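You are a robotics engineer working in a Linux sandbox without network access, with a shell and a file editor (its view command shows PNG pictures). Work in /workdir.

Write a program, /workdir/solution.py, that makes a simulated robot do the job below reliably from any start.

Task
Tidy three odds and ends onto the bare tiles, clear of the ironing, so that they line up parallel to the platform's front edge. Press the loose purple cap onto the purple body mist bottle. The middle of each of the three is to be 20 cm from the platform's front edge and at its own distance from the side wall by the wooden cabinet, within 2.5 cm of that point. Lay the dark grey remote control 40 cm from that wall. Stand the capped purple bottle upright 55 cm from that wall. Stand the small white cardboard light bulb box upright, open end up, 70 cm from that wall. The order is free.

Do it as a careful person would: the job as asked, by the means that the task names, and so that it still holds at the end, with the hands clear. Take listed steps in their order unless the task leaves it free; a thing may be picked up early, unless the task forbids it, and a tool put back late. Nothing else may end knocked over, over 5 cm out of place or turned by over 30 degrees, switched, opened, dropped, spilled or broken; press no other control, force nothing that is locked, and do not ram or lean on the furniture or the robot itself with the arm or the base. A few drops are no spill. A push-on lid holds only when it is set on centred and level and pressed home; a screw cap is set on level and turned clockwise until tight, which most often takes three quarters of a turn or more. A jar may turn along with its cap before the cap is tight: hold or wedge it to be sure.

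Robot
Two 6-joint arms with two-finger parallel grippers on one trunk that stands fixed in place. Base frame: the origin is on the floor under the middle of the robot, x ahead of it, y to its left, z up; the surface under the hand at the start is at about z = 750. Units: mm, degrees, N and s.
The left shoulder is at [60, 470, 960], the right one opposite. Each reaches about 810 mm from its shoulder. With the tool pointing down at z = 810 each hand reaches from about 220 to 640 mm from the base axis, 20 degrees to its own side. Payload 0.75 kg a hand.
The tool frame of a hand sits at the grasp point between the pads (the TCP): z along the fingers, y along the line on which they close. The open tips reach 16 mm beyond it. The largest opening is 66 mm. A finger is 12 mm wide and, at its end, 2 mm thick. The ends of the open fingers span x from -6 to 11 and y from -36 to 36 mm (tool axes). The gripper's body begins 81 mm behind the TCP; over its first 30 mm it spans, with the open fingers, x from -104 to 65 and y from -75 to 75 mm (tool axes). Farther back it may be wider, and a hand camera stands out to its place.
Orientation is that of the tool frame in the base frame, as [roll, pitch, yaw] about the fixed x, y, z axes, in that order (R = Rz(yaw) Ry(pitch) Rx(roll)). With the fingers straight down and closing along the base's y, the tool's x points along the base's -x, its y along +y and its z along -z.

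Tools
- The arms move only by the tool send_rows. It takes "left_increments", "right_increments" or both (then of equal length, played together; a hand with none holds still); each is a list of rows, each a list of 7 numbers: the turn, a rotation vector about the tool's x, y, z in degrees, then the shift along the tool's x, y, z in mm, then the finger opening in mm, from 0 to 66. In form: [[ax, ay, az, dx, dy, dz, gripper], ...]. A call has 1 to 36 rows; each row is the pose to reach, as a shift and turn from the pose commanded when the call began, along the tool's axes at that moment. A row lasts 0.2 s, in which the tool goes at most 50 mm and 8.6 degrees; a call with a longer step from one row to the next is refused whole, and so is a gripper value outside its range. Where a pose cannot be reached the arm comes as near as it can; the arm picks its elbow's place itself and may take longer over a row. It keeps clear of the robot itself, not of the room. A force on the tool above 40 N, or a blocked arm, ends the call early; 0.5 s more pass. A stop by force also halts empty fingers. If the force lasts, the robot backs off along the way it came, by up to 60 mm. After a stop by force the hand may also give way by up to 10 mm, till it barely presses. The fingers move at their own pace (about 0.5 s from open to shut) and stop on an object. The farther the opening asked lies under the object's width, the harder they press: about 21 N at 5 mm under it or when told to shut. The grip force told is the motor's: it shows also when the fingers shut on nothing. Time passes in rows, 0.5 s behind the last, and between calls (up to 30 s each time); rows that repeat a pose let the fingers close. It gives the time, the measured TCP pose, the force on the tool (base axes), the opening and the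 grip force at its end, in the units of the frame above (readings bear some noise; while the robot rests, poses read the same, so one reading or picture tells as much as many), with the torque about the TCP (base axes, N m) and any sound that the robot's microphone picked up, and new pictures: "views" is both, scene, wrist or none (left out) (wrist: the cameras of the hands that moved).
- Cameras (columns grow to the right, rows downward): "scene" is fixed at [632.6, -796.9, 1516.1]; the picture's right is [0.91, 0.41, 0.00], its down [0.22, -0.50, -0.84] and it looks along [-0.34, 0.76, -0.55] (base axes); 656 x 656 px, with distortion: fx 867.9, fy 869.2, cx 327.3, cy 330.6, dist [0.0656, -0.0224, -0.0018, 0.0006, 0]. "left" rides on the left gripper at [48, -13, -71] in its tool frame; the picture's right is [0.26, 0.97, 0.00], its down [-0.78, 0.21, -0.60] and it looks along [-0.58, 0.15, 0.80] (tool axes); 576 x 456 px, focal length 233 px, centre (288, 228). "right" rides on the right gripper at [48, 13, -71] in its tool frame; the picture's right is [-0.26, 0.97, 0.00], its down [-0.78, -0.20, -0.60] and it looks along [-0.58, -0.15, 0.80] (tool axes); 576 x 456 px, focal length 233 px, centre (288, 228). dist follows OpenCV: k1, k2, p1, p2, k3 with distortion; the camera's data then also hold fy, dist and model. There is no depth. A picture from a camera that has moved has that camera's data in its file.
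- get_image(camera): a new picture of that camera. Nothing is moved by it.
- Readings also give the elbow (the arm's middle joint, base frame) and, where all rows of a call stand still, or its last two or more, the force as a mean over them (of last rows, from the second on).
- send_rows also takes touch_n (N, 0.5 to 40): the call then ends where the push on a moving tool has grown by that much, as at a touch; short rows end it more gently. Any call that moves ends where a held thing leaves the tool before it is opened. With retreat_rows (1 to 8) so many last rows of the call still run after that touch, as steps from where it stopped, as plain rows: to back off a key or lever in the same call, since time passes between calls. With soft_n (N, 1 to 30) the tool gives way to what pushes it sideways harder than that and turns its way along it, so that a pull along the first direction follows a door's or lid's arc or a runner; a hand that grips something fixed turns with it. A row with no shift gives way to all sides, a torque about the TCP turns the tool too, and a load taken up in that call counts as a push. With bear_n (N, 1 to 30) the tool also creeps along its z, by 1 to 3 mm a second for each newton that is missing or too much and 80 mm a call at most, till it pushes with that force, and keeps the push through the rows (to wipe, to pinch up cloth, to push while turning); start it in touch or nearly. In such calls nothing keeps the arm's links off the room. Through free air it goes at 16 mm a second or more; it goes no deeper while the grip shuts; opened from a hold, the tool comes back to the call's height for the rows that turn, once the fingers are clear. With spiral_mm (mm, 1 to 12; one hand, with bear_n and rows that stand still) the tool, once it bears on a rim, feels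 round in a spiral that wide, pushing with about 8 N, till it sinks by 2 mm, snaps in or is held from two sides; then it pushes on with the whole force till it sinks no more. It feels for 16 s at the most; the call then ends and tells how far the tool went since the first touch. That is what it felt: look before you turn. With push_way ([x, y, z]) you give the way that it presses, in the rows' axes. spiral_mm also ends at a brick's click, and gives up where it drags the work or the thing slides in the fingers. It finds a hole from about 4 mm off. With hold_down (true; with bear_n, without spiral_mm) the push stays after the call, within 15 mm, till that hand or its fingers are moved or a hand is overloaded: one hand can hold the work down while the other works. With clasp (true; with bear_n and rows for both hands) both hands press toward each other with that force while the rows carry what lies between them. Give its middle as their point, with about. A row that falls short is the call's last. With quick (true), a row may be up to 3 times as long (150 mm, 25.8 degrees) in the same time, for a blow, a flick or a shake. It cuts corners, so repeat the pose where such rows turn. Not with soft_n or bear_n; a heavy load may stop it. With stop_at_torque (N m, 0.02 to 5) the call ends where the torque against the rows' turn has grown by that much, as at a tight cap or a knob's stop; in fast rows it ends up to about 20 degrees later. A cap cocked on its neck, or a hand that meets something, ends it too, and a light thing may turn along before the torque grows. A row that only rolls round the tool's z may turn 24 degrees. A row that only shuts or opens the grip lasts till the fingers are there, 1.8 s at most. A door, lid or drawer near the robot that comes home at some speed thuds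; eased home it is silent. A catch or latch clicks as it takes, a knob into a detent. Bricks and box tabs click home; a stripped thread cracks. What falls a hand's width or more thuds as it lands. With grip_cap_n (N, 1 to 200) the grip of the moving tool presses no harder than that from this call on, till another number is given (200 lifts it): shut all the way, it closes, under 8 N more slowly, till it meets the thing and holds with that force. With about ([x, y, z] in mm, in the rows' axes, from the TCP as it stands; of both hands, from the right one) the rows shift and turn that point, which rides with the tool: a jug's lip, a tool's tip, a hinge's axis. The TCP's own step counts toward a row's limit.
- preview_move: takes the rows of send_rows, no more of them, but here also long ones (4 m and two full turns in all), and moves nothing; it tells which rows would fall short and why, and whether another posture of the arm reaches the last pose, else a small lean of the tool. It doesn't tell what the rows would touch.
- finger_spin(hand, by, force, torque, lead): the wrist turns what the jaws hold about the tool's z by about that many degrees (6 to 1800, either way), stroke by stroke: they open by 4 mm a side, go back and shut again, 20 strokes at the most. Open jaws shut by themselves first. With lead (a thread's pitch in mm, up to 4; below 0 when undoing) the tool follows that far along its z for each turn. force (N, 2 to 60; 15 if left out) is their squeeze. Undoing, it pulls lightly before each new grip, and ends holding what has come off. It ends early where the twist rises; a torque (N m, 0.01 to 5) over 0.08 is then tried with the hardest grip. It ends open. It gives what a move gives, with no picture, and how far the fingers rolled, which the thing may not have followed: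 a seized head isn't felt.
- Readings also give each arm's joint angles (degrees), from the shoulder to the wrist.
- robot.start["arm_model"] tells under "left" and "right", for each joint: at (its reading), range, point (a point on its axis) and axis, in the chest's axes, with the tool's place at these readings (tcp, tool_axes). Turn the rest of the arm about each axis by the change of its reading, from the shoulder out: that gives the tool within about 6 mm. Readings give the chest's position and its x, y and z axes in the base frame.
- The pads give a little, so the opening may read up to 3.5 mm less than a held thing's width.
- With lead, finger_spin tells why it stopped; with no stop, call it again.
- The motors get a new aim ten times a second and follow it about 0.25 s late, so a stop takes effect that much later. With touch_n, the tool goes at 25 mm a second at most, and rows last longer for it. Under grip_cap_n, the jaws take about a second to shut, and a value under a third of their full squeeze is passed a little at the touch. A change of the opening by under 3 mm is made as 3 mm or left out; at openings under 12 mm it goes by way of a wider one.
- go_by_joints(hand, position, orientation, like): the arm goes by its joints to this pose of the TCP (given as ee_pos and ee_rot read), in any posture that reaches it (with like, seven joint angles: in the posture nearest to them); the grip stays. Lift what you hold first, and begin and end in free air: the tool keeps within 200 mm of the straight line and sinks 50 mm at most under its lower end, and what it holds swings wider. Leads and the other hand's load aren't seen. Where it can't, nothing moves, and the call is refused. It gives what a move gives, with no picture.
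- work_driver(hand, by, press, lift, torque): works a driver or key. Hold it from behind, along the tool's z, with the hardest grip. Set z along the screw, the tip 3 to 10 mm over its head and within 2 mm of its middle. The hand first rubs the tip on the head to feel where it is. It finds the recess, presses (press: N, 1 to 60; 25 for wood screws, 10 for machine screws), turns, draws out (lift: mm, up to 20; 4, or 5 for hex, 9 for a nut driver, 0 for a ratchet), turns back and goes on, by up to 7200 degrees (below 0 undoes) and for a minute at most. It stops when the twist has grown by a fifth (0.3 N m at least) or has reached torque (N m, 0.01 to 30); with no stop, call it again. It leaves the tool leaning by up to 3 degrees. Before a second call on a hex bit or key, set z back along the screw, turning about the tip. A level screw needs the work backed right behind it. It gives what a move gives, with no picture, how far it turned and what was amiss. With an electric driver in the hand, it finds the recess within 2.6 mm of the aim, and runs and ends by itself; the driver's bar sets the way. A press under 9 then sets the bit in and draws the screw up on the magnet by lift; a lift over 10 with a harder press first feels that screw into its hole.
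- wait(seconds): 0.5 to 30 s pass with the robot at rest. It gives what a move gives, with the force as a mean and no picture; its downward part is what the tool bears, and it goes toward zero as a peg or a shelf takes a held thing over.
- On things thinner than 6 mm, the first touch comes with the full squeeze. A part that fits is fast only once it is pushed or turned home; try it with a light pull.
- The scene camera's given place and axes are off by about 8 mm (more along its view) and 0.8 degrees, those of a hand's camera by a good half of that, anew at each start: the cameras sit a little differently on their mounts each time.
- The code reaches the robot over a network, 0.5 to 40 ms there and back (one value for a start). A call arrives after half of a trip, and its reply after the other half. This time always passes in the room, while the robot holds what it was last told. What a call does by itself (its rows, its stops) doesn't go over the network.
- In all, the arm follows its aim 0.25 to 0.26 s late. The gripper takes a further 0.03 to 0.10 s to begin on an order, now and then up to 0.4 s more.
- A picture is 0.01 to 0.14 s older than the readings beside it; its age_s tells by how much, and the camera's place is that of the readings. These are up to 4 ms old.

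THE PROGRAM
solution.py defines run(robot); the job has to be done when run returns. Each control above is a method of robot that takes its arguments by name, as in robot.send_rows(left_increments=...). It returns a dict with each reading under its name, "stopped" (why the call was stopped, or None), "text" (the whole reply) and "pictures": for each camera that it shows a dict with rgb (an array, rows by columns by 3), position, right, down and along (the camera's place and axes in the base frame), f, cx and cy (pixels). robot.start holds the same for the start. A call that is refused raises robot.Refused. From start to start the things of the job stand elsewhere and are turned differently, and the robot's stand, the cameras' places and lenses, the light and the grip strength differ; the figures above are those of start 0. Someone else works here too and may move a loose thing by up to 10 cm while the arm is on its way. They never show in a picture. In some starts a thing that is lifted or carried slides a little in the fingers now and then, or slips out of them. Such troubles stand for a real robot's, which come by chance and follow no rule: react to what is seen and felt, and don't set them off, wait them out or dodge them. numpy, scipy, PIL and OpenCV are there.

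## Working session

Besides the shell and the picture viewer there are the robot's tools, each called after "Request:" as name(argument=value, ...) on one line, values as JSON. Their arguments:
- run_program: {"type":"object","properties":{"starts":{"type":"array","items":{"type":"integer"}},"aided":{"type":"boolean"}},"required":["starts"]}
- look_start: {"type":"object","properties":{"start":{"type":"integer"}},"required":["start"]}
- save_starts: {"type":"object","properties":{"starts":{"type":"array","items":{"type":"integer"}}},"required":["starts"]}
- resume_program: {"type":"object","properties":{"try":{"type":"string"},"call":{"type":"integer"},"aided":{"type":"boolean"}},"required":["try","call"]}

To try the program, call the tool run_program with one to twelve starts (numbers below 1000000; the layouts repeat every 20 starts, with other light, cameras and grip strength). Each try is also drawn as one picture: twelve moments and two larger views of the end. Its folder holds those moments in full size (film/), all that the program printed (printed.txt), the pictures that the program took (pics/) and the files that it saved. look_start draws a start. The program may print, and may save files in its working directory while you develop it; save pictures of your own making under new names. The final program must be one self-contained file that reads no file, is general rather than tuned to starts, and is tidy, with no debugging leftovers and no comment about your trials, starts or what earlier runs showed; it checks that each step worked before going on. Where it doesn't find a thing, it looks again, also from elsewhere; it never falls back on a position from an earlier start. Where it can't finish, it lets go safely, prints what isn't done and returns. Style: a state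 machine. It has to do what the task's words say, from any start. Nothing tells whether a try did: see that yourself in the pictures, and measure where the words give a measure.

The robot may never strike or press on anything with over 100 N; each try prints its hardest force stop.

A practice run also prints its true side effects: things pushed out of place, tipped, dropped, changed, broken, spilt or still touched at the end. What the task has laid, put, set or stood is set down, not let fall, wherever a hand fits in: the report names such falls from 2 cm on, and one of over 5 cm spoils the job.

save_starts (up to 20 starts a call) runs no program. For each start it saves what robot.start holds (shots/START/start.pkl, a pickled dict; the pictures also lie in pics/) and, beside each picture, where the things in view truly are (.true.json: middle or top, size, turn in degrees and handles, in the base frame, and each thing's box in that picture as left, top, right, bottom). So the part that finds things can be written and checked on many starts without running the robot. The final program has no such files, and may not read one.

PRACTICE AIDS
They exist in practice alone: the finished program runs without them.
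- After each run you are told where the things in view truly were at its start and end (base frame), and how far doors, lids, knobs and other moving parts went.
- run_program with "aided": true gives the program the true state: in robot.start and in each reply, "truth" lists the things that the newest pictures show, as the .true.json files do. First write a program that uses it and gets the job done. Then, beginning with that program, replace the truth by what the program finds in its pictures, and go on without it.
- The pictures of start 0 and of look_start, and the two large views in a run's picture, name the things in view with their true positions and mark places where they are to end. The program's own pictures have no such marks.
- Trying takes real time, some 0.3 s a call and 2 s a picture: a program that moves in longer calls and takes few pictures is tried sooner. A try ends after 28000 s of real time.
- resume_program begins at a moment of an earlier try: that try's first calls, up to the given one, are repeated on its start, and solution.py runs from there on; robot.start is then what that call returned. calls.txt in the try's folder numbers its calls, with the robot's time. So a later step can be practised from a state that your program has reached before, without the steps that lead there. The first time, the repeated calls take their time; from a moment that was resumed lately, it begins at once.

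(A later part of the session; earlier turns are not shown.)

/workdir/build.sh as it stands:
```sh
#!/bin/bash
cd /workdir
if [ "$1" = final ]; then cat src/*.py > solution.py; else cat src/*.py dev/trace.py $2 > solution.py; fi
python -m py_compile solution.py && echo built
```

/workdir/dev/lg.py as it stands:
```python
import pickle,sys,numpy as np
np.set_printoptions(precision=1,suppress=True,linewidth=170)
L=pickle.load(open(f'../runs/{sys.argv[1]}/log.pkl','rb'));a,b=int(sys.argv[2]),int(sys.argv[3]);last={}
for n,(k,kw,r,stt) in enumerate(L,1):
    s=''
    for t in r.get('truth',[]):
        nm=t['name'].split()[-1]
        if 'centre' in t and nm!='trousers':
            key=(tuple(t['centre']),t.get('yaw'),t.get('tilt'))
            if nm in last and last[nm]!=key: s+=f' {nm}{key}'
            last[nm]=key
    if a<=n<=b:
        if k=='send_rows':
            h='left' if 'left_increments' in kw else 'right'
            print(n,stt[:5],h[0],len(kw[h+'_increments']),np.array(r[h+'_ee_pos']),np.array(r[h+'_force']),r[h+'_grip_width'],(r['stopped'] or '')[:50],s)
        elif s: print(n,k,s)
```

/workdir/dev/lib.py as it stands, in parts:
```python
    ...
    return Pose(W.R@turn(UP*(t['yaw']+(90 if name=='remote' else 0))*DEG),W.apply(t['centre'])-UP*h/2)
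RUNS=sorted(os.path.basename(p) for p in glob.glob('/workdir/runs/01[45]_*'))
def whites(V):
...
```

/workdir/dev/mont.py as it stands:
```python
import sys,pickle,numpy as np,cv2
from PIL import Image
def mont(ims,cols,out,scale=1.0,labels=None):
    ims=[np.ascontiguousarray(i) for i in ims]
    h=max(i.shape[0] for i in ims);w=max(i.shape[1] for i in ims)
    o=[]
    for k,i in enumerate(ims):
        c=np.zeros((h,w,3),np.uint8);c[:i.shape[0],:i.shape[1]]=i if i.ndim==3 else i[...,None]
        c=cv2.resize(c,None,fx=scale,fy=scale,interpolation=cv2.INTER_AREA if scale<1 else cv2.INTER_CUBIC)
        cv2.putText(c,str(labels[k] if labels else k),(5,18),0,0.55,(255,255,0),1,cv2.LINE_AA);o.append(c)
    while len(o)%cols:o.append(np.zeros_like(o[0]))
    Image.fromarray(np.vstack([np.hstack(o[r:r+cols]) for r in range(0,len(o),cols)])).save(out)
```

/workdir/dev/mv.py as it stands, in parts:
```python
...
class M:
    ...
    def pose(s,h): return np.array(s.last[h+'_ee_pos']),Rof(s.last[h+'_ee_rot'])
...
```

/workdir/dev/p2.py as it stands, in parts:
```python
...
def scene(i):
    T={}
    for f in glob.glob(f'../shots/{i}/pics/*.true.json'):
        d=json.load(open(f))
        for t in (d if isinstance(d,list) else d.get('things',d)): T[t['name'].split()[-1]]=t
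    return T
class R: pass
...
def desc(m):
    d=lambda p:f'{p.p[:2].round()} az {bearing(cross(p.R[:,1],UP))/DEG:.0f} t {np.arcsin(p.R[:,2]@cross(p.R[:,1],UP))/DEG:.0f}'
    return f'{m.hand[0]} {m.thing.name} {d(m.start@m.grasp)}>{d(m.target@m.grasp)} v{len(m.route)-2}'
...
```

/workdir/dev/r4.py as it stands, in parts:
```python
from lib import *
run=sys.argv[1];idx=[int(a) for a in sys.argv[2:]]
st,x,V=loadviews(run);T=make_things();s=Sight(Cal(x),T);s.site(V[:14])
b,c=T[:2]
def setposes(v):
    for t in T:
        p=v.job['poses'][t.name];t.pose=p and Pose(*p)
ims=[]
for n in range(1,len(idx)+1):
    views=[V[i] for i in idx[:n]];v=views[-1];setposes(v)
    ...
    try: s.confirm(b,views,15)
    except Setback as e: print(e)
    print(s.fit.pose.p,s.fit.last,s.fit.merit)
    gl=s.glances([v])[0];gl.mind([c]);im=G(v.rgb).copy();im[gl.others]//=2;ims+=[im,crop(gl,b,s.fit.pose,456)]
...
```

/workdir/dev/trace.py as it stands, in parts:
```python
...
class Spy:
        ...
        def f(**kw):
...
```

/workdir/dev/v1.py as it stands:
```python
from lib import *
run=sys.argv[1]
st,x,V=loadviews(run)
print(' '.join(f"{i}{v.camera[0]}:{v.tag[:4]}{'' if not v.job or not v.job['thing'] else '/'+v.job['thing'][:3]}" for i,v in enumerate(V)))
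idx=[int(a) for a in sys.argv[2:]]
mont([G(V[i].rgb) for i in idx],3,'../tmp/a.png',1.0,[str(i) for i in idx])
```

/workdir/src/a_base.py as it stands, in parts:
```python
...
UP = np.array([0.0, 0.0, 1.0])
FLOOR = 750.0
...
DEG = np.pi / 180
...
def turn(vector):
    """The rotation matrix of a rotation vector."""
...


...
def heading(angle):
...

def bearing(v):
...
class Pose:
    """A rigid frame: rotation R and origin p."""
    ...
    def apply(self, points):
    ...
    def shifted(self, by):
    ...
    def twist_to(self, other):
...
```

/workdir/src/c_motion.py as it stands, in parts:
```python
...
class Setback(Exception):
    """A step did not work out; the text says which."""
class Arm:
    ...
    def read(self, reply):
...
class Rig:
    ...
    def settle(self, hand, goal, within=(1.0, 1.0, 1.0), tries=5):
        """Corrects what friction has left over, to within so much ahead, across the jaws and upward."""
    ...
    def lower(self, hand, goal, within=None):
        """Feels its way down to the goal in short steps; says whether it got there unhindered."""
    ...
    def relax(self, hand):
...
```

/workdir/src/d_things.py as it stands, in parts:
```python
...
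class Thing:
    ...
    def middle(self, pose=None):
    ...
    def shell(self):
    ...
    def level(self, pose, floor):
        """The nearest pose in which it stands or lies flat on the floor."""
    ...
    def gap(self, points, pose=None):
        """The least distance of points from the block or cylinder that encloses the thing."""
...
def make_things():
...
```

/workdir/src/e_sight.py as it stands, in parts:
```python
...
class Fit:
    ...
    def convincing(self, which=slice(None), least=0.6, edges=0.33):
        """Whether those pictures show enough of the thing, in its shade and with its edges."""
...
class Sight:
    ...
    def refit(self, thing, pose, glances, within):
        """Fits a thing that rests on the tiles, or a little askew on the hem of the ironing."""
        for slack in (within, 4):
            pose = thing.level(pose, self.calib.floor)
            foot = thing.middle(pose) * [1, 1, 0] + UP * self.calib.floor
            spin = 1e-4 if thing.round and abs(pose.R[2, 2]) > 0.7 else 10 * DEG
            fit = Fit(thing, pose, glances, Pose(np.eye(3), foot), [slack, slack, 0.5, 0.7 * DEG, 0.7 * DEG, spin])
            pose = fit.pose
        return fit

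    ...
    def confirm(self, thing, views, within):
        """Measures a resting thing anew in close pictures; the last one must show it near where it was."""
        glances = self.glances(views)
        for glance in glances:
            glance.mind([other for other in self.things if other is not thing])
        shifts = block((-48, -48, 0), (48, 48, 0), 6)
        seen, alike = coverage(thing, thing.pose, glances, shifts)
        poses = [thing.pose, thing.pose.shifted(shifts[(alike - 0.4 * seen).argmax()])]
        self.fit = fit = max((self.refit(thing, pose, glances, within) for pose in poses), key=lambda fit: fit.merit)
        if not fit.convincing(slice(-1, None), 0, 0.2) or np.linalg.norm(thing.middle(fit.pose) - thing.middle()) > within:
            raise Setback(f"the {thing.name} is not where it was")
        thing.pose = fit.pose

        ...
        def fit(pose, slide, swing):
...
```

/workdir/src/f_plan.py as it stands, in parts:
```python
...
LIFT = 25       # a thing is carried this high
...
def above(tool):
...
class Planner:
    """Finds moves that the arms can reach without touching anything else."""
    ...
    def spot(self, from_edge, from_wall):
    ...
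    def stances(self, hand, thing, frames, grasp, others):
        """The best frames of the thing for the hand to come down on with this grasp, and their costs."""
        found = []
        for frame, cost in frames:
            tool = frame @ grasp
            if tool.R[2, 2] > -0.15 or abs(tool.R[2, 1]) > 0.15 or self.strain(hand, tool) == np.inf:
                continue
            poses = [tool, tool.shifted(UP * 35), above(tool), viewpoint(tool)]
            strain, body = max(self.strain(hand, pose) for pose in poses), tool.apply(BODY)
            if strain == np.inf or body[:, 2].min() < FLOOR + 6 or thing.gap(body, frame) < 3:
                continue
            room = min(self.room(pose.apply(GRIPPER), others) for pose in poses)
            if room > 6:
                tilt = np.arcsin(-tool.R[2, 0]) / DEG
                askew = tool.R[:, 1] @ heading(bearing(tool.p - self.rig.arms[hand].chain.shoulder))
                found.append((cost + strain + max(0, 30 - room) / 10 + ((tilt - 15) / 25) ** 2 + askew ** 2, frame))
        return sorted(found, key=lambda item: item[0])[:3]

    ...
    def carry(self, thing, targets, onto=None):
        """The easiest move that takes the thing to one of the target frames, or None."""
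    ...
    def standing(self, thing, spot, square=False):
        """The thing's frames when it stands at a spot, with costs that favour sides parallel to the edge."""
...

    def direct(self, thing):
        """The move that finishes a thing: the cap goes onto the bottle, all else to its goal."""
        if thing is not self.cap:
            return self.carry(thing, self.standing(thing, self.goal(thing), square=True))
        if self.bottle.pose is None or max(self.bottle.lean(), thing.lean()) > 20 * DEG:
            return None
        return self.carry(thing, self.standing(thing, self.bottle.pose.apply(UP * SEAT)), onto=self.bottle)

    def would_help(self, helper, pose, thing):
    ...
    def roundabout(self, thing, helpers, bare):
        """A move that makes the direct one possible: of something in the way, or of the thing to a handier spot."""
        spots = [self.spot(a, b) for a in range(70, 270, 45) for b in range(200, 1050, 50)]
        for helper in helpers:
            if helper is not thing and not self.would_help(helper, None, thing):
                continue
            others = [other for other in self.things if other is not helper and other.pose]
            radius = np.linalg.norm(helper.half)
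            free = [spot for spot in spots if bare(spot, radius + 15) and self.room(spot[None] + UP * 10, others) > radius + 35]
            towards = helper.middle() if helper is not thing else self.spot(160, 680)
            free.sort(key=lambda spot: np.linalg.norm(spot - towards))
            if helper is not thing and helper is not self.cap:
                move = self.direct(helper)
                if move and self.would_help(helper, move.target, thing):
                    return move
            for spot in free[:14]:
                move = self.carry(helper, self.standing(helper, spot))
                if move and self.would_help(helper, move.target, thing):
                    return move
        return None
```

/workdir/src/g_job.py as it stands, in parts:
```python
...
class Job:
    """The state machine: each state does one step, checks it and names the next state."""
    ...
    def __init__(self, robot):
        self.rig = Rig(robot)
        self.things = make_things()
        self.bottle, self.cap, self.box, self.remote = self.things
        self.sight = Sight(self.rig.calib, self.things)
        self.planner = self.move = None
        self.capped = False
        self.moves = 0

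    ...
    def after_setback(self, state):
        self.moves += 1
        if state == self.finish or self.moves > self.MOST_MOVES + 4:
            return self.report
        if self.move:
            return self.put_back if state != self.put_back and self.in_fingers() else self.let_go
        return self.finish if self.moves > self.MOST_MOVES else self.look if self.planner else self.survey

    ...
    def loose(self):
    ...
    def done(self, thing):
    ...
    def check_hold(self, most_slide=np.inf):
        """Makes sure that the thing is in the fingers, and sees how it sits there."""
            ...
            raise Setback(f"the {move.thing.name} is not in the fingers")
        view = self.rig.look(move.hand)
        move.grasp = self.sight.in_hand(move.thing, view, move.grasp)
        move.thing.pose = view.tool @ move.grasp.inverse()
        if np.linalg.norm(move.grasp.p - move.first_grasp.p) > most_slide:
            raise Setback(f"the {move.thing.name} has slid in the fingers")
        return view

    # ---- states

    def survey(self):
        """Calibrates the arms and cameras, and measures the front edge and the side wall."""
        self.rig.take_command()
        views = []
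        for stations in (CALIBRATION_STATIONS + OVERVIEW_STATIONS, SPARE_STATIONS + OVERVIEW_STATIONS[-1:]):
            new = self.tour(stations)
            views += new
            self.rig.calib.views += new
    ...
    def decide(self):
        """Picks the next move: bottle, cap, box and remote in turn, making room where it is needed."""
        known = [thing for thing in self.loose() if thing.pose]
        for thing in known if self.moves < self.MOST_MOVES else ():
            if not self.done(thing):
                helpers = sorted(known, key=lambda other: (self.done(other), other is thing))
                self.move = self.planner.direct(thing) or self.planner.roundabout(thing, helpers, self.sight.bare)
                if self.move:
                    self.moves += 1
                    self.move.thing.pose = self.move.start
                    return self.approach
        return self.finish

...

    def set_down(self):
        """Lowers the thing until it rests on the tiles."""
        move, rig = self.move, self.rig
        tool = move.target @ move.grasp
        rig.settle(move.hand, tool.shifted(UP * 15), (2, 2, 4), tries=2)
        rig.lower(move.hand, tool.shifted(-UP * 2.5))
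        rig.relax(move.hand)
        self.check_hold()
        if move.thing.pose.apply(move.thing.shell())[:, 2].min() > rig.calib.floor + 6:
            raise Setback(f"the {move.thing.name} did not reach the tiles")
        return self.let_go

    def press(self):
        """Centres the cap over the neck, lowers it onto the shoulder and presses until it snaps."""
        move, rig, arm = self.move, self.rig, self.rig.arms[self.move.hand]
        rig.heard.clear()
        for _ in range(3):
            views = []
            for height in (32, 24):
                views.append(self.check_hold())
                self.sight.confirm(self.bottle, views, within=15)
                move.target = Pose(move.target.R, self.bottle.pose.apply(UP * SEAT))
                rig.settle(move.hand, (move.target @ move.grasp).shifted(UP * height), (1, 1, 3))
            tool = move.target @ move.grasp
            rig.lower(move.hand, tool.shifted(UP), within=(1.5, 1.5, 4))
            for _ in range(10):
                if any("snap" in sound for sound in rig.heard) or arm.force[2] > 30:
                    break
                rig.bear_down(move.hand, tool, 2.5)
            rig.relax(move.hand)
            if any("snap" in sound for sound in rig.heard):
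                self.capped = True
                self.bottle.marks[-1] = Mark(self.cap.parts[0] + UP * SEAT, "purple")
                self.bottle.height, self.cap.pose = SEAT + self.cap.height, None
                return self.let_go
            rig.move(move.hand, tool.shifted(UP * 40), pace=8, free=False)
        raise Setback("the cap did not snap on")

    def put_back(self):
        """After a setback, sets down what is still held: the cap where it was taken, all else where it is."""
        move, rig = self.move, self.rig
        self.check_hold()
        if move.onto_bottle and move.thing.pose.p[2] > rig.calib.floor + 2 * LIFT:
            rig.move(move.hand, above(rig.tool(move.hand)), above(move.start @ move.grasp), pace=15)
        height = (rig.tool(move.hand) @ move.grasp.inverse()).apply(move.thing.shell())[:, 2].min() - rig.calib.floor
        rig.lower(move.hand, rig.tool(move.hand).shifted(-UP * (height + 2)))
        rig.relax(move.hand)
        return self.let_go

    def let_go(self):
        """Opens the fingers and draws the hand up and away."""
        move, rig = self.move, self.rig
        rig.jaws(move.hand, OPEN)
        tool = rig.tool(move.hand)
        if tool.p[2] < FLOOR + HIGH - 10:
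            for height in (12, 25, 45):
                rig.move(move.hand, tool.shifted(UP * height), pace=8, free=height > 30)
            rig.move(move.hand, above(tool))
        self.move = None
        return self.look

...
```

```bash
cd /workdir; python - <<'E'
p='src/f_plan.py';s=open(p).read()
s=s.replace("body[:, 2].min() < FLOOR + 6 or","body[:, 2].min() < FLOOR + 3 or")
s=s.replace('''    def direct(self, thing):''','''    def lying(self, thing, spot):
        """The thing's frames when it lies on its side at a spot."""
        tipped = [turn(UP * angle * DEG) @ turn([0, way * np.pi / 2, 0]) for angle in range(0, 360, 15) for way in (1, -1)]
        return [(thing.level(Pose(R, spot - R[:, 2] * thing.height / 2), spot[2]), 0) for R in tipped]

    def direct(self, thing):''')
s=s.replace("if self.bottle.pose is None or max(self.bottle.lean(), thing.lean()) > 20 * DEG:","if self.bottle.pose is None or self.bottle.lean() > 20 * DEG:")
s=s.replace('''                move = self.carry(helper, self.standing(helper, spot))
''','''                rest = self.lying if helper.lean() > (135 if helper is not self.cap else 45) * DEG else self.standing
                move = self.carry(helper, rest(helper, spot))
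''')
open(p,'w').write(s)
p='src/g_job.py';s=open(p).read()
a=s.index('    def set_down(self):');b=s.index('    def press(self):')
s=s[:a]+'''    def set_down(self):
        """Brings the thing just over its place and lowers it until it rests on the tiles."""
        move = self.move
        self.rig.settle(move.hand, (move.target @ move.grasp).shifted(UP * 15), (2, 2, 4), tries=2)
        if not self.touch_down(move.target):
            raise Setback(f"the {move.thing.name} did not reach the tiles")
        return self.let_go

'''+s[b:]
a=s.index('    def put_back(self):');b=s.index('    def let_go(self):')
s=s[:a]+'''    def put_back(self):
        """After a setback, sets down what is still held: where it is, or where it was taken if it is high or aslant."""
        move, rig = self.move, self.rig
        self.check_hold()
        rest = move.thing.level(move.thing.pose, rig.calib.floor)
        twist = move.thing.pose.twist_to(rest)
        if -twist[2] > 2 * LIFT or np.linalg.norm(twist[3:]) > 10 * DEG:
            rest = move.start
            rig.move(move.hand, above(rig.tool(move.hand)), above(rest @ move.grasp), pace=15)
        self.touch_down(rest)
        return self.let_go

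'''+s[b:]
s=s.replace('''    # ---- states
''','''    def touch_down(self, rest):
        """Lowers the held thing into a resting pose; says whether the picture shows it on the tiles."""
        move, rig = self.move, self.rig
        for _ in range(3):
            tool = rest @ move.grasp
            if rig.tool(move.hand).p[2] > tool.p[2] + 2 * LIFT:
                rig.move(move.hand, tool.shifted(UP * LIFT), pace=12)
            rig.lower(move.hand, tool.shifted(-UP * 2.5))
            rig.relax(move.hand)
            self.check_hold()
            if move.thing.pose.apply(move.thing.shell())[:, 2].min() < rig.calib.floor + 6:
                return True
        return False

    # ---- states
''')
open(p,'w').write(s)
p='src/e_sight.py';s=open(p).read()
s=s.replace('''        poses = [thing.pose, thing.pose.shifted(shifts[(alike - 0.4 * seen).argmax()])]
        self.fit = fit = max((self.refit(thing, pose, glances, within) for pose in poses), key=lambda fit: fit.merit)
''','''        kept = self.refit(thing, thing.pose, glances, within)
        moved = self.refit(thing, thing.pose.shifted(shifts[(alike - 0.4 * seen).argmax()]), glances, within)
        self.fit = fit = moved if moved.merit > kept.merit and moved.found[-1] > kept.found[-1] else kept
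''')
open(p,'w').write(s)
E
cd dev; export OMP_NUM_THREADS=1; python r4.py 018_start205 47 48
cat > p3.py <<'E'
from p2 import *
def setup(i):
    T=scene(i);off=np.array(T['platform']['top'])-[770,-70,750]
    things=make_things();b,c,x,r=things
    for t,k,dy in((b,'bottle',0),(x,'box',0),(r,'control',90)): t.pose=Pose(turn(UP*(T[k]['yaw']+dy)*DEG),[*T[k]['centre'][:2],750])
    c.pose=Pose(np.eye(3),np.array([320,-50,750])+off)
    J=Job.__new__(Job);J.things=things;J.bottle,J.cap,J.box,J.remote=things;J.capped=False;J.moves=0
    J.planner=Planner(rig,things,Pose(np.eye(3),np.array([210,680,750.])+off))
    J.sight=R();J.sight.bare=lambda s,r:(s-off)[0]+r<475 and np.linalg.norm((s-off)[:2]-[300,-280])>r+20
    return J,off
def upset(J,off,t,lean,rng,near,far):
    for _ in range(300):
        Rm=turn(UP*rng.uniform(0,7))@turn([0,lean*DEG,0]);p=t.level(Pose(Rm,near+heading(rng.uniform(0,7))*rng.uniform(0,far)-Rm[:,2]*t.height/2),750);P=p.apply(t.shell())
        if min(o.gap(P) for o in J.things if o is not t and o.pose)>5 and (P-off)[:,0].min()>215 and (P-off)[:,1].max()<670 and (P-off)[:,0].max()<520: t.pose=p;return
def trial(a):
    i,name,lean=a;rng=np.random.default_rng(i);J,off=setup(i%20);b,c,x,r=J.things;t=getattr(J,name);out=[];t0=time.time();todo=True
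    while J.decide()==J.approach:
        m=J.move
        if todo and m.thing is t:
            todo=False;upset(J,off,t,lean,rng,(m.start.p+m.target.p)/2,120);out.append(f'UPSET {t.middle()[:2].round()} {bearing(t.pose.R[:,2])/DEG:.0f}');continue
        out.append(desc(m) if m.thing is t or not J.done(t) and not todo else m.thing.name);m.thing.pose=m.target
        if m.onto_bottle: J.capped=True;b.height=150;c.pose=None
    ok=all(J.done(t) for t in J.things)
    print(i,ok,f'{time.time()-t0:.0f}s',' | '.join(out),flush=True);return ok
if __name__=='__main__':
    from multiprocessing import Pool
    print(np.mean(Pool(2).map(trial,[(i,sys.argv[1],int(sys.argv[2])) for i in range(int(sys.argv[3]))],1)))
E
timeout 550 python p3.py cap 90 14
```

```text
before [406.4 182.3 749.9] truth [406.2 181.1 750.1]
[406.6 181.6 750.1] (np.float64(0.7796418825420119), np.float64(0.6277629055004391), np.float64(146.222767250915), np.float64(67.04566403016771)) 30.489972217438957
before [407.2 181.4 749.9] truth [406.2 181.1 750.1]
the bottle is not where it was
[421.6 174.8 750.2] (np.float64(0.14285714285714285), np.float64(0.1428571492433548), np.float64(66.9617260694549), np.float64(23.60144859243784)) 21.288636064867948
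1 True 3s bottle | UPSET [381.  46.] -155 | r cap [376.  44.] az -155 t -37>[410. 130.] az 90 t 52 v0 | box | remote
0 True 4s bottle | UPSET [363.  45.] -105 | r cap [362.  39.] az 75 t 30>[410. 130.] az -150 t -60 v0 | box | remote
2 True 3s bottle | UPSET [367.  75.] 105 | l cap [365.  81.] az 105 t -45>[460.  80.] az 0 t 45 v0 | box | remote
4 True 2s bottle | UPSET [309. -60.] 18 | r cap [315. -58.] az 18 t -15>[460.  80.] az 15 t 75 v0 | box | remote
3 False 8s bottle | UPSET [357. 136.] 34 | r box [ 366. -140.] az 54 t 15>[410. -20.] az 90 t 15 v0 | l remote [320. 485.] az 20 t 0>[410. 280.] az -90 t 0 v0
5 True 4s bottle | UPSET [415.  54.] -37 | l cap [420.  50.] az -37 t -0>[374.  26.] az -45 t -0 v0 | r cap [374.  26.] az -45 t -30>[410. 180.] az 90 t 60 v0 | box | remote
6 True 3s bottle | UPSET [332. 120.] -144 | l cap [327. 116.] az -144 t -15>[410. 180.] az -120 t 75 v0 | box | remote
7 False 5s bottle | UPSET [508.  90.] -109 | l box [461. -58.] az -66 t 30>[460.  30.] az 0 t 30 v0 | l remote [455. 456.] az 20 t 8>[460. 330.] az -90 t 7 v0
8 False 5s bottle | UPSET [446.  12.] 131 | r box [ 324. -229.] az 55 t 7>[460. -70.] az 90 t 7 v0 | l remote [409. 323.] az 20 t 8>[460. 230.] az -90 t 7 v0
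9 True 4s bottle | UPSET [334. 156.] -11 | l cap [340. 154.] az -11 t 30>[331.  30.] az 0 t 30 v0 | l cap [331.  30.] az 0 t -15>[410. 180.] az 45 t 75 v0 | box | remote
10 True 4s bottle | UPSET [350. -17.] 60 | r cap [353. -12.] az 60 t 15>[376. -70.] az 0 t 15 v0 | r cap [376. -70.] az 0 t -15>[410.  80.] az 0 t 75 v0 | box | remote
12 True 4s bottle | UPSET [386.  -2.] 101 | r cap [385.   4.] az 101 t 30>[376. -70.] az 0 t 30 v1 | r cap [376. -70.] az 0 t -15>[410.  80.] az 105 t 75 v0 | box | remote
11 True 7s bottle | UPSET [297. -35.] 52 | l cap [301. -30.] az -128 t 15>[365. -17.] az -30 t 15 v1 | r cap [365. -17.] az 150 t -30>[410.  80.] az 105 t 60 v0 | box | remote
13 True 2s bottle | UPSET [458.  62.] -13 | l cap [464.  60.] az -13 t 15>[374.  26.] az -45 t 15 v0 | r cap [374.  26.] az -45 t -30>[410. 180.] az 90 t 60 v0 | box | remote
0.7857142857142857
```

```bash
cd /workdir/dev; export OMP_NUM_THREADS=1; cat q10.py; sed -i 's/        self.fit = fit = moved if/        self.fits = kept, moved\n        self.fit = fit = moved if/' ../src/e_sight.py; sed -i 's/    print(s.fit.pose.p,s.fit.last,s.fit.merit)/    print([(f.pose.p,f.found,f.length,round(f.merit)) for f in s.fits])/' r4.py; python r4.py 018_start205 47 48
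```

```text
from lib import *
from multiprocessing import Pool
def one(run):
    rng=np.random.default_rng(1);R=[];M=[];st,x,V=loadviews(run);T=make_things();s=Sight(Cal(x),T);s.site(V[:14]);capped=False;views=[];N={t.name:t for t in T}
    for i,v in enumerate(V):
        if v.tag not in('approach','press'): views=[];continue
        if v.job['capped'] and not capped: capped=True;cap_on(T[0],T[1])
        t=N[v.job['thing']] if v.tag=='approach' else T[0]
        for o in T:
            if o is not t or not views: o.pose=v.job['poses'][o.name] and Pose(*v.job['poses'][o.name])
        if v.tag=='press': T[1].pose=v.tool@Pose(*v.job['grasp']).inverse()
        p0=tpose(x,v,t.name);h={'bottle':68,'box':59}.get(t.name,t.height/2)
        moved=np.linalg.norm(t.pose.p-p0.p)>15
        if not views: t.pose=t.pose.nudged(np.r_[rng.normal(0,1.5,2),0,0,0,rng.normal(0,2*DEG)])
        views.append(v);within=15 if v.tag=='press' else (15,8,6)[len(views)-1];keep=t.pose
        for _ in range(4):
            d=heading(rng.uniform(0,7))*rng.uniform(25,100);t.pose=keep.shifted(d)
            if len(views)==1 and not moved:
                try: s.confirm(t,views,within);print('MISSED',run[9:],i,t.name,d,np.array(s.fit.last),t.pose.p-p0.p)
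                except Setback: pass
        t.pose=keep
        try: s.confirm(t,views,within);ok=True
        except Setback: ok=False
        se,al,ln,fo=s.fit.last
        if ok==moved: print('WRONG',run[9:],i,t.name,len(views),moved,np.array([se,al/max(se,.01),ln,fo/max(ln,1)]).round(2).tolist(),flush=True)
        if ok:
            e=t.pose.apply(UP*h)-p0.apply(UP*h) if v.tag!='press' else t.pose.apply(UP*SEAT)-p0.apply(UP*SEAT);dy=0 if t.round else wrap(bearing(t.pose.R[:,0])-bearing(p0.R[:,0]),2*np.pi/t.turns)/DEG
            ac=v.tool.R[:,1];R.append((f'{t.name} {v.tag} {len(views)}',[cross(ac,UP)@e,ac@e,e[2],dy,t.lean()/DEG,se,al/max(se,.01),fo/max(ln,1)]))
    return R
if __name__=='__main__':
    cv2.setNumThreads(1)
    R=sum(Pool(2).map(one,RUNS,1),[]);np.set_printoptions(precision=2)
    for n in sorted({k for k,r in R}):
        a=np.array([r for k,r in R if k==n]);print(f'{n:18s}',len(a),'mean',a.mean(0)[:5],'sd',a.std(0)[:4],'max',np.abs(a).max(0)[:5],'min',a.min(0)[5:])
before [406.4 182.3 749.9] truth [406.2 181.1 750.1]
[(array([406.6, 181.6, 750.1]), array([67.]), array([146.2]), 30), (array([406.6, 181.6, 750.1]), array([67.]), array([146.2]), 30)]
before [407.2 181.4 749.9] truth [406.2 181.1 750.1]
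the bottle is not where it was
[(array([421.6, 174.8, 750.2]), array([26.3, 23.6]), array([47.6, 67. ]), 21), (array([421.6, 174.8, 750.2]), array([26.3, 23.6]), array([47.6, 67. ]), 21)]
```

```bash
cd /workdir; python - <<'E'
p='src/e_sight.py';s=open(p).read()
a=s.index("        kept = self.refit(thing, thing.pose, glances, within)");b=s.index("        if not fit.convincing(slice(-1")
s=s[:a]+'''        likeliest = thing.pose.shifted(shifts[(alike - 0.4 * seen).argmax()])
        self.fits = fits = [self.refit(thing, pose, glances, slack)
                for pose, slack in ((thing.pose, 2), (thing.pose, within), (likeliest, within))]
        self.fit = fit = max(fits, key=lambda fit: fit.merit + fit.found[-1])
'''+s[b:]
s=s.replace("for slack in (within, 4):","for slack in (within, min(within, 4)):")
open(p,'w').write(s)
E
cd dev; export OMP_NUM_THREADS=1; python r4.py 018_start205 47 48; sed -i "s#runs/01\[45\]_\*#runs/01[4568]_*#" lib.py; sed -i "s/^    R=sum(Pool(2).map(one,RUNS,1)/    R=sum(Pool(2).map(one,[r for r in RUNS if r[:3] in sys.argv[1:]],1)/" q10.py; timeout 570 python q10.py 016 018
```

```text
before [406.4 182.3 749.9] truth [406.2 181.1 750.1]
[(array([406.5, 181.7, 750.1]), array([66.7]), array([146.3]), 30), (array([406.6, 181.6, 750.1]), array([67.]), array([146.2]), 30), (array([406.6, 181.6, 750.1]), array([67.]), array([146.2]), 30)]
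before [407.2 181.4 749.9] truth [406.2 181.1 750.1]
[(array([406.7, 181.7, 750.1]), array([47.6, 50.9]), array([126.1, 137.2]), 33), (array([421.6, 174.8, 750.2]), array([26.3, 23.6]), array([47.6, 67. ]), 21), (array([421.6, 174.8, 750.2]), array([26.3, 23.6]), array([47.6, 67. ]), 21)]
bottle approach 1  12 mean [-0.08 -0.26 -0.34  0.    0.56] sd [1.3  0.64 0.4  0.  ] max [2.12 1.66 0.95 0.   1.02] min [1.47 0.83 0.43]
bottle approach 2  12 mean [-0.21 -0.16 -0.12  0.    0.81] sd [1.02 0.52 0.42 0.  ] max [1.9  1.41 0.89 0.   1.64] min [0.94 0.77 0.43]
bottle approach 3  12 mean [-0.11  0.06 -0.01  0.    1.16] sd [0.73 0.33 0.43 0.  ] max [1.35 0.6  1.09 0.   2.52] min [1.47 0.66 0.33]
bottle press 1     10 mean [-0.28  0.35  0.07  0.    0.19] sd [0.33 0.42 0.08 0.  ] max [0.89 1.03 0.2  0.   0.57] min [0.81 0.78 0.46]
bottle press 2     10 mean [-0.33  0.37  0.01  0.    0.32] sd [0.36 0.4  0.06 0.  ] max [0.95 0.98 0.17 0.   0.99] min [0.54 0.73 0.39]
bottle press 3     1 mean [ 0.05  1.16 -0.01  0.    0.97] sd [0. 0. 0. 0.] max [0.05 1.16 0.01 0.   0.97] min [0.96 0.77 0.46]
bottle press 4     1 mean [-0.13  1.11 -0.03  0.    1.09] sd [0. 0. 0. 0.] max [0.13 1.11 0.03 0.   1.09] min [0.56 0.81 0.46]
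box approach 1     10 mean [ 0.64  0.3  -0.02 -0.01  0.29] sd [0.55 0.35 0.11 0.56] max [1.33 0.95 0.28 0.86 0.69] min [1.62 0.62 0.74]
box approach 2     10 mean [ 0.51  0.27  0.08 -0.07  0.4 ] sd [0.58 0.37 0.22 0.6 ] max [1.13 0.68 0.4  1.3  0.86] min [1.5  0.66 0.76]
box approach 3     10 mean [0.22 0.32 0.54 0.04 0.31] sd [0.56 0.4  0.39 0.61] max [1.36 0.85 1.08 1.25 0.62] min [0.62 0.84 0.  ]
cap approach 1     16 mean [ 0.11  0.17 -0.04  0.    0.16] sd [0.23 0.3  0.05 0.  ] max [0.51 0.71 0.1  0.   0.6 ] min [1.19 0.97 0.78]
cap approach 2     16 mean [0.19 0.13 0.01 0.   0.3 ] sd [0.18 0.2  0.15 0.  ] max [0.41 0.4  0.36 0.   0.8 ] min [1.08 0.82 0.65]
cap approach 3     16 mean [0.18 0.1  0.13 0.   0.29] sd [0.17 0.2  0.21 0.  ] max [0.45 0.39 0.57 0.   0.97] min [0.96 0.84 0.54]
remote approach 1  12 mean [ 0.6   0.38 -0.76  0.1   0.19] sd [0.16 0.26 0.06 0.22] max [0.78 0.78 0.86 0.63 0.29] min [1.   0.72 0.65]
remote approach 2  9 mean [ 0.67  0.37 -1.15  0.11  0.36] sd [0.14 0.34 0.13 0.22] max [0.92 0.87 1.41 0.49 0.62] min [0.71 0.73 0.66]
remote approach 3  9 mean [ 0.72  0.43 -1.21  0.1   0.44] sd [0.16 0.35 0.15 0.2 ] max [0.97 0.86 1.38 0.45 0.63] min [0.71 0.73 0.63]
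```

```bash
cd /workdir; python - <<'E'
p='src/f_plan.py';s=open(p).read()
s=s.replace('''        for helper in helpers:
            if helper is not thing and not self.would_help(helper, None, thing):
''','''        involved = (thing, self.bottle) if thing is self.cap else (thing,)
        for helper in helpers:
            if helper not in involved and not self.would_help(helper, None, thing):
''')
open(p,'w').write(s)
p='src/g_job.py';s=open(p).read()
s=s.replace('''        known = [thing for thing in self.loose() if thing.pose]
''','''        known = sorted((thing for thing in self.loose() if thing.pose), key=lambda thing: thing is not self.begun)
''')
s=s.replace('''                    self.moves += 1
                    self.move.thing.pose''','''                    self.moves += 1
                    self.begun = thing
                    self.move.thing.pose''')
s=s.replace("self.planner = self.move = None","self.planner = self.move = self.begun = None")
open(p,'w').write(s)
E
cd dev; export OMP_NUM_THREADS=1; sed -i 's/J.capped=False;J.moves=0/J.capped=False;J.moves=0;J.begun=None/' p2.py p3.py
sed -i "s/    print(i,ok,f'{time.time()-t0:.0f}s',' | '.join(out),flush=True);return ok/    if not ok or len(sys.argv)>4: print(i,ok,f'{time.time()-t0:.0f}s',' | '.join(out)[:400],flush=True)\n    return ok,len(out),time.time()-t0/; s/range(int(sys.argv\[3\]))\],1)))/range(int(sys.argv[3]))],1),0))/" p3.py; sed -i 's/^if __name__==.__main__.:$/&\n    np.set_printoptions(precision=2)/' p3.py
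timeout 280 python p3.py cap 90 40; timeout 280 python p3.py cap 180 10 v
```

```text
7 False 70s bottle | UPSET [508.  90.] -109 | l box [461. -58.] az -66 t 30>[460.  30.] az 0 t 30 v0 | l remote [455. 456.] az 20 t 8>[460. 330.] az -90 t 7 v0
3 False 90s bottle | UPSET [357. 136.] 34 | r box [ 366. -140.] az 54 t 15>[410. -20.] az 90 t 15 v0 | l remote [320. 485.] az 20 t 0>[410. 280.] az -90 t 0 v0
27 False 81s bottle | UPSET [406. 102.] -80 | l box [461. -58.] az -66 t 30>[460.  30.] az 0 t 30 v0 | l remote [455. 456.] az 20 t 8>[460. 330.] az -90 t 7 v0
28 False 81s bottle | UPSET [507. -18.] -18 | r box [ 324. -229.] az 55 t 7>[460. -70.] az 45 t 7 v0 | l remote [409. 323.] az 20 t 8>[460. 230.] az -90 t 7 v0
1 True 6s bottle | UPSET [381.  46.] -155 | r cap [381.  46.] az 100 t 45>[373. -25.] az -60 t -45 v0 | l cap [367. -15.] az -60 t 30>[410. 130.] az 180 t -60 v0 | box | remote
0 True 7s bottle | UPSET [363.  45.] -105 | r cap [363.  45.] az 105 t 45>[373. -25.] az -60 t -45 v0 | l cap [367. -15.] az -60 t 30>[410. 130.] az 180 t -60 v0 | box | remote
2 True 7s bottle | UPSET [367.  75.] 105 | r cap [367.  75.] az 15 t 45>[370. -67.] az 150 t -45 v0 | r cap [380. -73.] az -30 t -30>[460.  80.] az 15 t 60 v0 | box | remote
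3 True 13s bottle | UPSET [357. 136.] 34 | l cap [357. 136.] az 19 t 45>[280.  36.] az 90 t -45 v1 | r cap [280.  24.] az 90 t 22>[410. 130.] az -150 t -68 v0 | box | remote
4 True 9s bottle | UPSET [309. -60.] 18 | l cap [309. -60.] az 78 t -45>[369. -68.] az -15 t 45 v0 | r cap [381. -72.] az -15 t -15>[460.  80.] az 15 t 75 v0 | box | remote
5 True 9s bottle | UPSET [415.  54.] -37 | r cap [415.  54.] az 8 t 45>[327.  24.] az -75 t -45 v0 | l cap [323.  36.] az -75 t 22>[410. 180.] az 90 t -68 v0 | box | remote
7 False 119s bottle | UPSET [508.  90.] -109 | l box [461. -58.] az -66 t 30>[460.  30.] az 0 t 30 v0 | l remote [455. 456.] az 20 t 8>[460. 330.] az -90 t 7 v0
8 True 8s bottle | UPSET [446.  12.] 131 | r cap [446.  12.] az 101 t 45>[379. -74.] az -45 t -45 v0 | r cap [371. -66.] az 135 t -30>[460.  80.] az 90 t 60 v0 | box | remote
9 True 8s bottle | UPSET [334. 156.] -11 | r cap [334. 156.] az 79 t 45>[373.  25.] az -60 t -45 v0 | l cap [367.  35.] az -60 t 23>[410. 180.] az 90 t -68 v0 | box | remote
6 False 168s bottle | UPSET [332. 120.] -144 | l box [405.  -4.] az -41 t 15>[410.  30.] az -90 t 15 v0 | l remote [313. 401.] az 20 t 0>[410. 330.] az -90 t 0 v0
[ 0.8   5.6  35.52]
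```

```bash
cd /workdir; cat > dev/flip.py <<'E'

# dev only: lays the cap on its side and upside down, to practise the recovery
_decide=Job.decide
_m={'n':0,'axis':UP}
TELL=True
def decide(self):
    c=self.cap
    if c.pose is not None:
        print('cap axis',c.pose.R[:,2].round(2),'known',np.round(_m['axis'],2),'WRONG' if c.pose.R[:,2]@_m['axis']<0 else '')
        if TELL and c.pose.R[:,2]@_m['axis']<0: c.pose=c.pose@Pose(np.diag([1.,-1,-1]),UP*c.height)
    N=1+int(abs(SPY.start['left_ee_pos'][0])*10)%2
    if self.done(self.bottle) and _m['n']<N and c.pose is not None:
        rng=np.random.default_rng(int(abs(SPY.start['left_ee_pos'][1])*10)+_m['n'])
        for _ in range(20):
            spot=self.planner.spot(rng.uniform(80,160),rng.uniform(650,780))
            if _m['n']==0: T=self.planner.lying(c,spot);T=[T[i] for i in rng.permutation(len(T))[:12]]
            else: T=[(f@Pose(np.diag([1.,-1,-1]),UP*c.height),k) for f,k in self.planner.standing(c,spot)]
            self.move=self.planner.carry(c,T)
            if self.move:
                c.pose=self.move.start;_m['n']+=1;_m['axis']=self.move.target.R[:,2];return self.approach
    if self.capped: return self.finish
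    r=_decide(self)
    if self.move and self.move.thing is c: _m['axis']=self.move.target.R[:,2]
    return r
Job.decide=decide
E
./build.sh dev dev/flip.py
```

```text
built
```

Request:
run_program(starts=[206,207,208,209,210], aided=true)

```text
start 206: the program ran to its end; ended at 223 s after 148 calls; force stops 0; side effects: none; picture: runs/019_start206/film.png
truly, at the start (base frame, mm): body mist bottle middle [478.0, 130.0, 819.0], turned -123.0 degrees; remote control middle [313.0, 401.0, 759.0], turned -70.0 degrees; tiled platform top [770.0, -20.0, 750.0], turned -90.0 degrees; light bulb box middle [405.0, -4.0, 809.0], turned -131.0 degrees; body mist cap middle [320.0, 0.0, 766.0], turned -90.0 degrees; pink eraser middle [300.0, -230.0, 755.0], turned -90.0 degrees
truly, at the end (base frame, mm): body mist bottle middle [412.0, 183.0, 818.0], turned -124.0 degrees; remote control middle [313.0, 401.0, 759.0], turned -70.0 degrees; light bulb box middle [405.0, -4.0, 809.0], turned -131.0 degrees; body mist cap middle [412.0, 183.0, 883.0], turned -90.0 degrees; pink eraser middle [300.0, -230.0, 755.0], turned -90.0 degrees
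cap axis [ 0. -0.  1.] known [0. 0. 1.] 
MOVE 20 left bottle [474. 128.] az -45 t 17 -> [407. 181.] az -45 t 15 via 0
grip: the bottle has slid in the fingers
cap axis [ 0. -0.  1.] known [0. 0. 1.] 
MOVE 57 left bottle [469. 132.] az -45 t 17 -> [407. 181.] az -45 t 15 via 0
cap axis [ 0. -0.  1.] known [0. 0. 1.] 
MOVE 98 left cap [316.  -2.] az -30 t 22 -> [409. 180.] az -30 t 23 via 0
   # 132 ['heard: snap']
Not done: put the box in its place; put the remote in its place.
cpu 66 pics 56

start 207: the program ran to its end; ended at 764 s after 429 calls; force stops 0; side effects: none; picture: runs/019_start207/film.png
truly, at the start (base frame, mm): body mist bottle middle [491.0, 31.0, 818.0], turned -36.0 degrees; remote control middle [455.0, 456.0, 759.0], turned -70.0 degrees; tiled platform top [820.0, -20.0, 750.0], turned -90.0 degrees; light bulb box middle [461.0, -58.0, 809.0], turned -66.0 degrees; body mist cap middle [370.0, 0.0, 766.0], turned -90.0 degrees; pink eraser middle [350.0, -230.0, 755.0], turned -90.0 degrees
truly, at the end (base frame, mm): body mist bottle middle [459.0, 186.0, 818.0], turned -35.0 degrees; remote control middle [455.0, 456.0, 759.0], turned -70.0 degrees; light bulb box middle [466.0, -110.0, 809.0], turned -16.0 degrees; pink eraser middle [350.0, -230.0, 755.0], turned -90.0 degrees
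cap axis [-0. -0.  1.] known [0. 0. 1.] 
MOVE 20 left bottle [489.  33.] az -60 t 23 -> [457. 186.] az -60 t 23 via 0
cap axis [-0. -0.  1.] known [0. 0. 1.] 
MOVE 63 left cap [369.   2.] az -15 t 45 -> [403.  -5.] az 105 t -45 via 1
cap axis [-0.9 -0.4 -0. ] known [-0.3  1.   0. ] WRONG
MOVE 101 left box [459. -55.] az -68 t 30 -> [457.  36.] az -0 t 30 via 1
cap axis [-0.9 -0.4 -0. ] known [-0.3  1.   0. ] WRONG
MOVE 152 right cap [405.  -5.] az 26 t 30 -> [331.  91.] az 45 t 30 via 0
grip: the cap is not in the fingers
cap axis [-0.1  1.   0. ] known [0.7 0.7 0. ] 
MOVE 181 right box [456.  36.] az 90 t 30 -> [ 462. -114.] az 75 t 30 via 1
cap axis [-0.  0.  1.] known [0.7 0.7 0. ] WRONG
MOVE 230 left cap [399.  -8.] az -45 t 15 -> [371.  86.] az -45 t 15 via 0
approach: the cap is not where it was
cap axis [-0.  0.  1.] known [ 0.  0. -1.] WRONG
MOVE 256 left cap [399.  -5.] az -0 t 45 -> [327.  92.] az 90 t -45 via 1
approach: the cap is not where it was
cap axis [-0.  0.  1.] known [-0. -1.  0.] WRONG
MOVE 283 left cap [399. -11.] az -0 t 45 -> [327.  92.] az 90 t -45 via 1
approach: the cap is not where it was
cap axis [-0.  0.  1.] known [-0. -1.  0.] WRONG
MOVE 301 left cap [399.  -7.] az -0 t 45 -> [327.  92.] az 90 t -45 via 1
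approach: the cap is not where it was
cap axis [-0.  0.  1.] known [-0. -1.  0.] WRONG
MOVE 328 left cap [399. -10.] az -0 t 45 -> [327.  92.] az 90 t -45 via 1
approach: the cap is not where it was
cap axis [-0. -0.  1.] known [-0. -1.  0.] 
MOVE 353 left cap [399. -11.] az -45 t 23 -> [457. 189.] az -45 t 22 via 0
approach: the cap is not where it was
cap axis [-0.  0.  1.] known [0. 0. 1.] 
MOVE 379 left cap [399.  -7.] az -45 t 23 -> [457. 189.] az -45 t 22 via 0
approach: the cap is not where it was
cap axis [-0.  0.  1.] known [0. 0. 1.] 
MOVE 404 left cap [399.  -8.] az -45 t 23 -> [457. 189.] az -45 t 22 via 0
approach: the cap is not where it was
cap axis [-0.  0.  1.] known [0. 0. 1.] 
Not done: press the cap onto the bottle; put the box in its place; put the remote in its place.
cpu 244 pics 150

start 208: the program ran to its end; ended at 271 s after 183 calls; force stops 0; side effects: none; picture: runs/019_start208/film.png
truly, at the start (base frame, mm): body mist bottle middle [411.0, 79.0, 818.0], turned -43.0 degrees; remote control middle [409.0, 323.0, 759.0], turned -70.0 degrees; tiled platform top [820.0, -120.0, 750.0], turned -90.0 degrees; light bulb box middle [324.0, -229.0, 809.0], turned 145.0 degrees; body mist cap middle [370.0, -100.0, 766.0], turned -90.0 degrees; pink eraser middle [350.0, -330.0, 755.0], turned -90.0 degrees
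truly, at the end (base frame, mm): body mist bottle middle [462.0, 78.0, 818.0], turned -41.0 degrees; remote control middle [409.0, 323.0, 759.0], turned -70.0 degrees; light bulb box middle [324.0, -229.0, 809.0], turned 145.0 degrees; pink eraser middle [350.0, -330.0, 755.0], turned -90.0 degrees; body mist cap middle [462.0, 78.0, 883.0], turned 14.0 degrees
truly, parts that move: left built-in cupboard door turns from 0 (shut) to 108 (open) degrees: 0 at the start, 0 to 0 on the way, 0 at the end
cap axis [ 0. -0.  1.] known [0. 0. 1.] 
MOVE 20 left bottle [412.  81.] az -45 t 15 -> [461.  82.] az -45 t 15 via 0
grip: the bottle is not in the fingers
cap axis [ 0. -0.  1.] known [0. 0. 1.] 
MOVE 53 left bottle [410.  87.] az -45 t 15 -> [461.  82.] az -45 t 15 via 0
cap axis [ 0. -0.  1.] known [0. 0. 1.] 
MOVE 94 right cap [371. -98.] az 150 t -45 -> [375. -69.] az 0 t 45 via 0
cap axis [-1. -0. -0.] known [-1.  0.  0.] 
MOVE 132 right cap [375. -71.] az -179 t -38 -> [462.  81.] az 90 t 53 via 0
   # 167 ['heard: snap']
Not done: put the box in its place; put the remote in its place.
cpu 58 pics 68

start 209: the program ran to its end; ended at 316 s after 213 calls; force stops 0; side effects: none; picture: runs/019_start209/film.png
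truly, at the start (base frame, mm): body mist bottle middle [374.0, 128.0, 818.0], turned -152.0 degrees; remote control middle [279.0, 363.0, 759.0], turned -70.0 degrees; tiled platform top [770.0, -20.0, 750.0], turned -90.0 degrees; light bulb box middle [302.0, -156.0, 809.0], turned 125.0 degrees; body mist cap middle [320.0, 0.0, 766.0], turned -90.0 degrees; pink eraser middle [300.0, -230.0, 755.0], turned -90.0 degrees
truly, at the end (base frame, mm): body mist bottle middle [409.0, 183.0, 818.0], turned -147.0 degrees; remote control middle [279.0, 363.0, 759.0], turned -70.0 degrees; light bulb box middle [302.0, -156.0, 809.0], turned 125.0 degrees; body mist cap middle [409.0, 183.0, 883.0], turned 160.0 degrees; pink eraser middle [300.0, -230.0, 755.0], turned -90.0 degrees
cap axis [ 0. -0.  1.] known [0. 0. 1.] 
MOVE 20 left bottle [371. 131.] az -45 t 15 -> [407. 188.] az -44 t 15 via 0
cap axis [ 0. -0.  1.] known [0. 0. 1.] 
MOVE 61 right cap [319.   3.] az -45 t -45 -> [330.  64.] az 135 t 45 via 1
cap axis [ 0.8 -0.6  0. ] known [ 0.7 -0.7  0. ] 
MOVE 103 left cap [335.  78.] az -40 t -15 -> [406. 189.] az 46 t 75 via 0
press: the bottle is not where it was
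cap axis [-0.8  0.6 -0. ] known [0. 0. 1.] WRONG
MOVE 153 left cap [337.  78.] az -38 t -15 -> [406. 190.] az 46 t 75 via 0
   # 197 ['heard: snap']
Not done: put the box in its place; put the remote in its place.
cpu 61 pics 75

start 210: the program ran to its end; ended at 175 s after 112 calls; force stops 0; side effects: none; picture: runs/019_start210/film.png
truly, at the start (base frame, mm): body mist bottle middle [386.0, -84.0, 818.0], turned -141.0 degrees; remote control middle [342.0, 359.0, 759.0], turned -70.0 degrees; tiled platform top [770.0, -120.0, 750.0], turned -90.0 degrees; light bulb box middle [368.0, -199.0, 809.0], turned 72.0 degrees; body mist cap middle [320.0, -100.0, 766.0], turned -90.0 degrees; pink eraser middle [300.0, -330.0, 755.0], turned -90.0 degrees
truly, at the end (base frame, mm): body mist bottle middle [408.0, 78.0, 818.0], turned -141.0 degrees; remote control middle [342.0, 359.0, 759.0], turned -70.0 degrees; tiled platform top [770.0, -120.0, 750.0], turned -90.0 degrees; light bulb box middle [368.0, -199.0, 809.0], turned 72.0 degrees; pink eraser middle [300.0, -330.0, 755.0], turned -90.0 degrees; body mist cap middle [408.0, 78.0, 883.0], turned -74.0 degrees
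cap axis [-0. -0.  1.] known [0. 0. 1.] 
MOVE 20 left bottle [387. -83.] az -60 t 23 -> [410.  80.] az -60 t 22 via 0
cap axis [ 0. -0.  1.] known [0. 0. 1.] 
MOVE 63 left cap [ 321. -100.] az -60 t 22 -> [409.  78.] az -45 t 22 via 0
   # 96 ['heard: snap']
Not done: put the box in its place; put the remote in its place.
cpu 54 pics 44
```

```bash
cd /workdir/dev; export OMP_NUM_THREADS=1; python lg.py 019_start207 80 256 | grep -E "cap|^(16|17)"; python v1.py 019_start207 0 | tr ' ' '\n' | grep -n cap | tr '\n' ' ' | cut -c1-700
```

```text
81 carry l 22 [410.   -5.7 801.4] [-0.1  0.1  4.7] 38.6   cap((405.0, -12.0, 797.0), 15.0, 87)
83 set_d l 1 [409.   -4.5 792.5] [-3.5  5.3  4.7] 38.6   cap((404.0, -10.0, 788.0), 16.0, 87)
84 set_d l 2 [408.4  -4.6 782.4] [-4.3  4.8  6.3] 38.6   cap((403.0, -11.0, 778.0), 16.0, 87)
85 set_d l 2 [408.   -4.8 776.8] [-9.   9.4 10.2] 38.6   cap((403.0, -11.0, 772.0), 16.0, 87)
88 let_g l 5 [406.9  -3.5 775.8] [ 5.5 -6.5 -4.5] 65.6   cap((402.0, -10.0, 771.0), 15.0, 90)
160 appro r 2 [409.4  -1.1 807.2] [2.7 6.8 6.2] 65.9  
161 appro r 2 [409.2  -1.7 801.4] [1.6 3.7 5.5] 65.9  
162 appro r 2 [410.5  -1.  794.4] [3.  5.7 5.1] 65.9  
163 appro r 2 [410.5  -1.2 788. ] [2.1 5.4 4.6] 65.9  
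164 appro r 2 [410.   -1.1 780.6] [ -8.5 -13.6   4.9] 65.9  
165 appro r 2 [410.1  -0.9 773. ] [ -8.7 -15.5   5.5] 65.9  
167 grip r 5 [411.2   1.  773.1] [ -8.5 -16.    4.7] 29.4   cap((401.0, -10.0, 772.0), 9.0, 88)
168 let_g r 5 [411.8   1.  773.5] [ -5.4 -10.8   4.1] 65.6   cap((401.0, -9.0, 771.0), 8.0, 90)
169 let_g r 2 [410.2  -1.9 779.8] [ 7.7 13.6 -8.2] 65.6  
170 let_g r 3 [412.    1.2 796.1] [ 1.7  3.1 -8.9] 65.6  
171 let_g r 4 [411.7   0.9 814.9] [-1.7 -4.6 -8.3] 65.6  
172 let_g r 6 [413.5  -0.8 933.1] [-1.  -3.6 -8.7] 65.6  
173 look l 25 [ 377.2  297.5 1090.3] [1.2 0.2 5.6] 65.9  
176 look l 17 [ 451.1  195.1 1078.6] [-10.6   9.2  -4.6] 65.9  
179 look l 10 [ 383.4  415.9 1103.1] [16.2 -1.6  5. ] 65.9  
29:28l:appr/cap 30:29l:appr/cap 31:30l:appr/cap 32:31l:grip/cap 33:32l:grip/cap 34:33l:carr/cap 35:34l:carr/cap 36:35l:set_/cap 57:56r:appr/cap 58:57r:appr/cap 59:58r:appr/cap 80:79l:appr/cap 81:80l:appr/cap 82:81l:appr/cap 89:88l:appr/cap 90:89l:appr/cap 91:90l:appr/cap 98:97l:appr/cap 99:98l:appr/cap 106:105l:appr/cap 107:106l:appr/cap 108:107l:appr/cap 115:114l:appr/cap 116:115l:appr/cap 117:116l:appr/cap 124:123l:appr/cap 125:124l:appr/cap 126:125l:appr/cap 133:132l:appr/cap 134:133l:appr/cap 135:134l:appr/cap 142:141l:appr/cap 143:142l:appr/cap 144:143l:appr/cap 
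```

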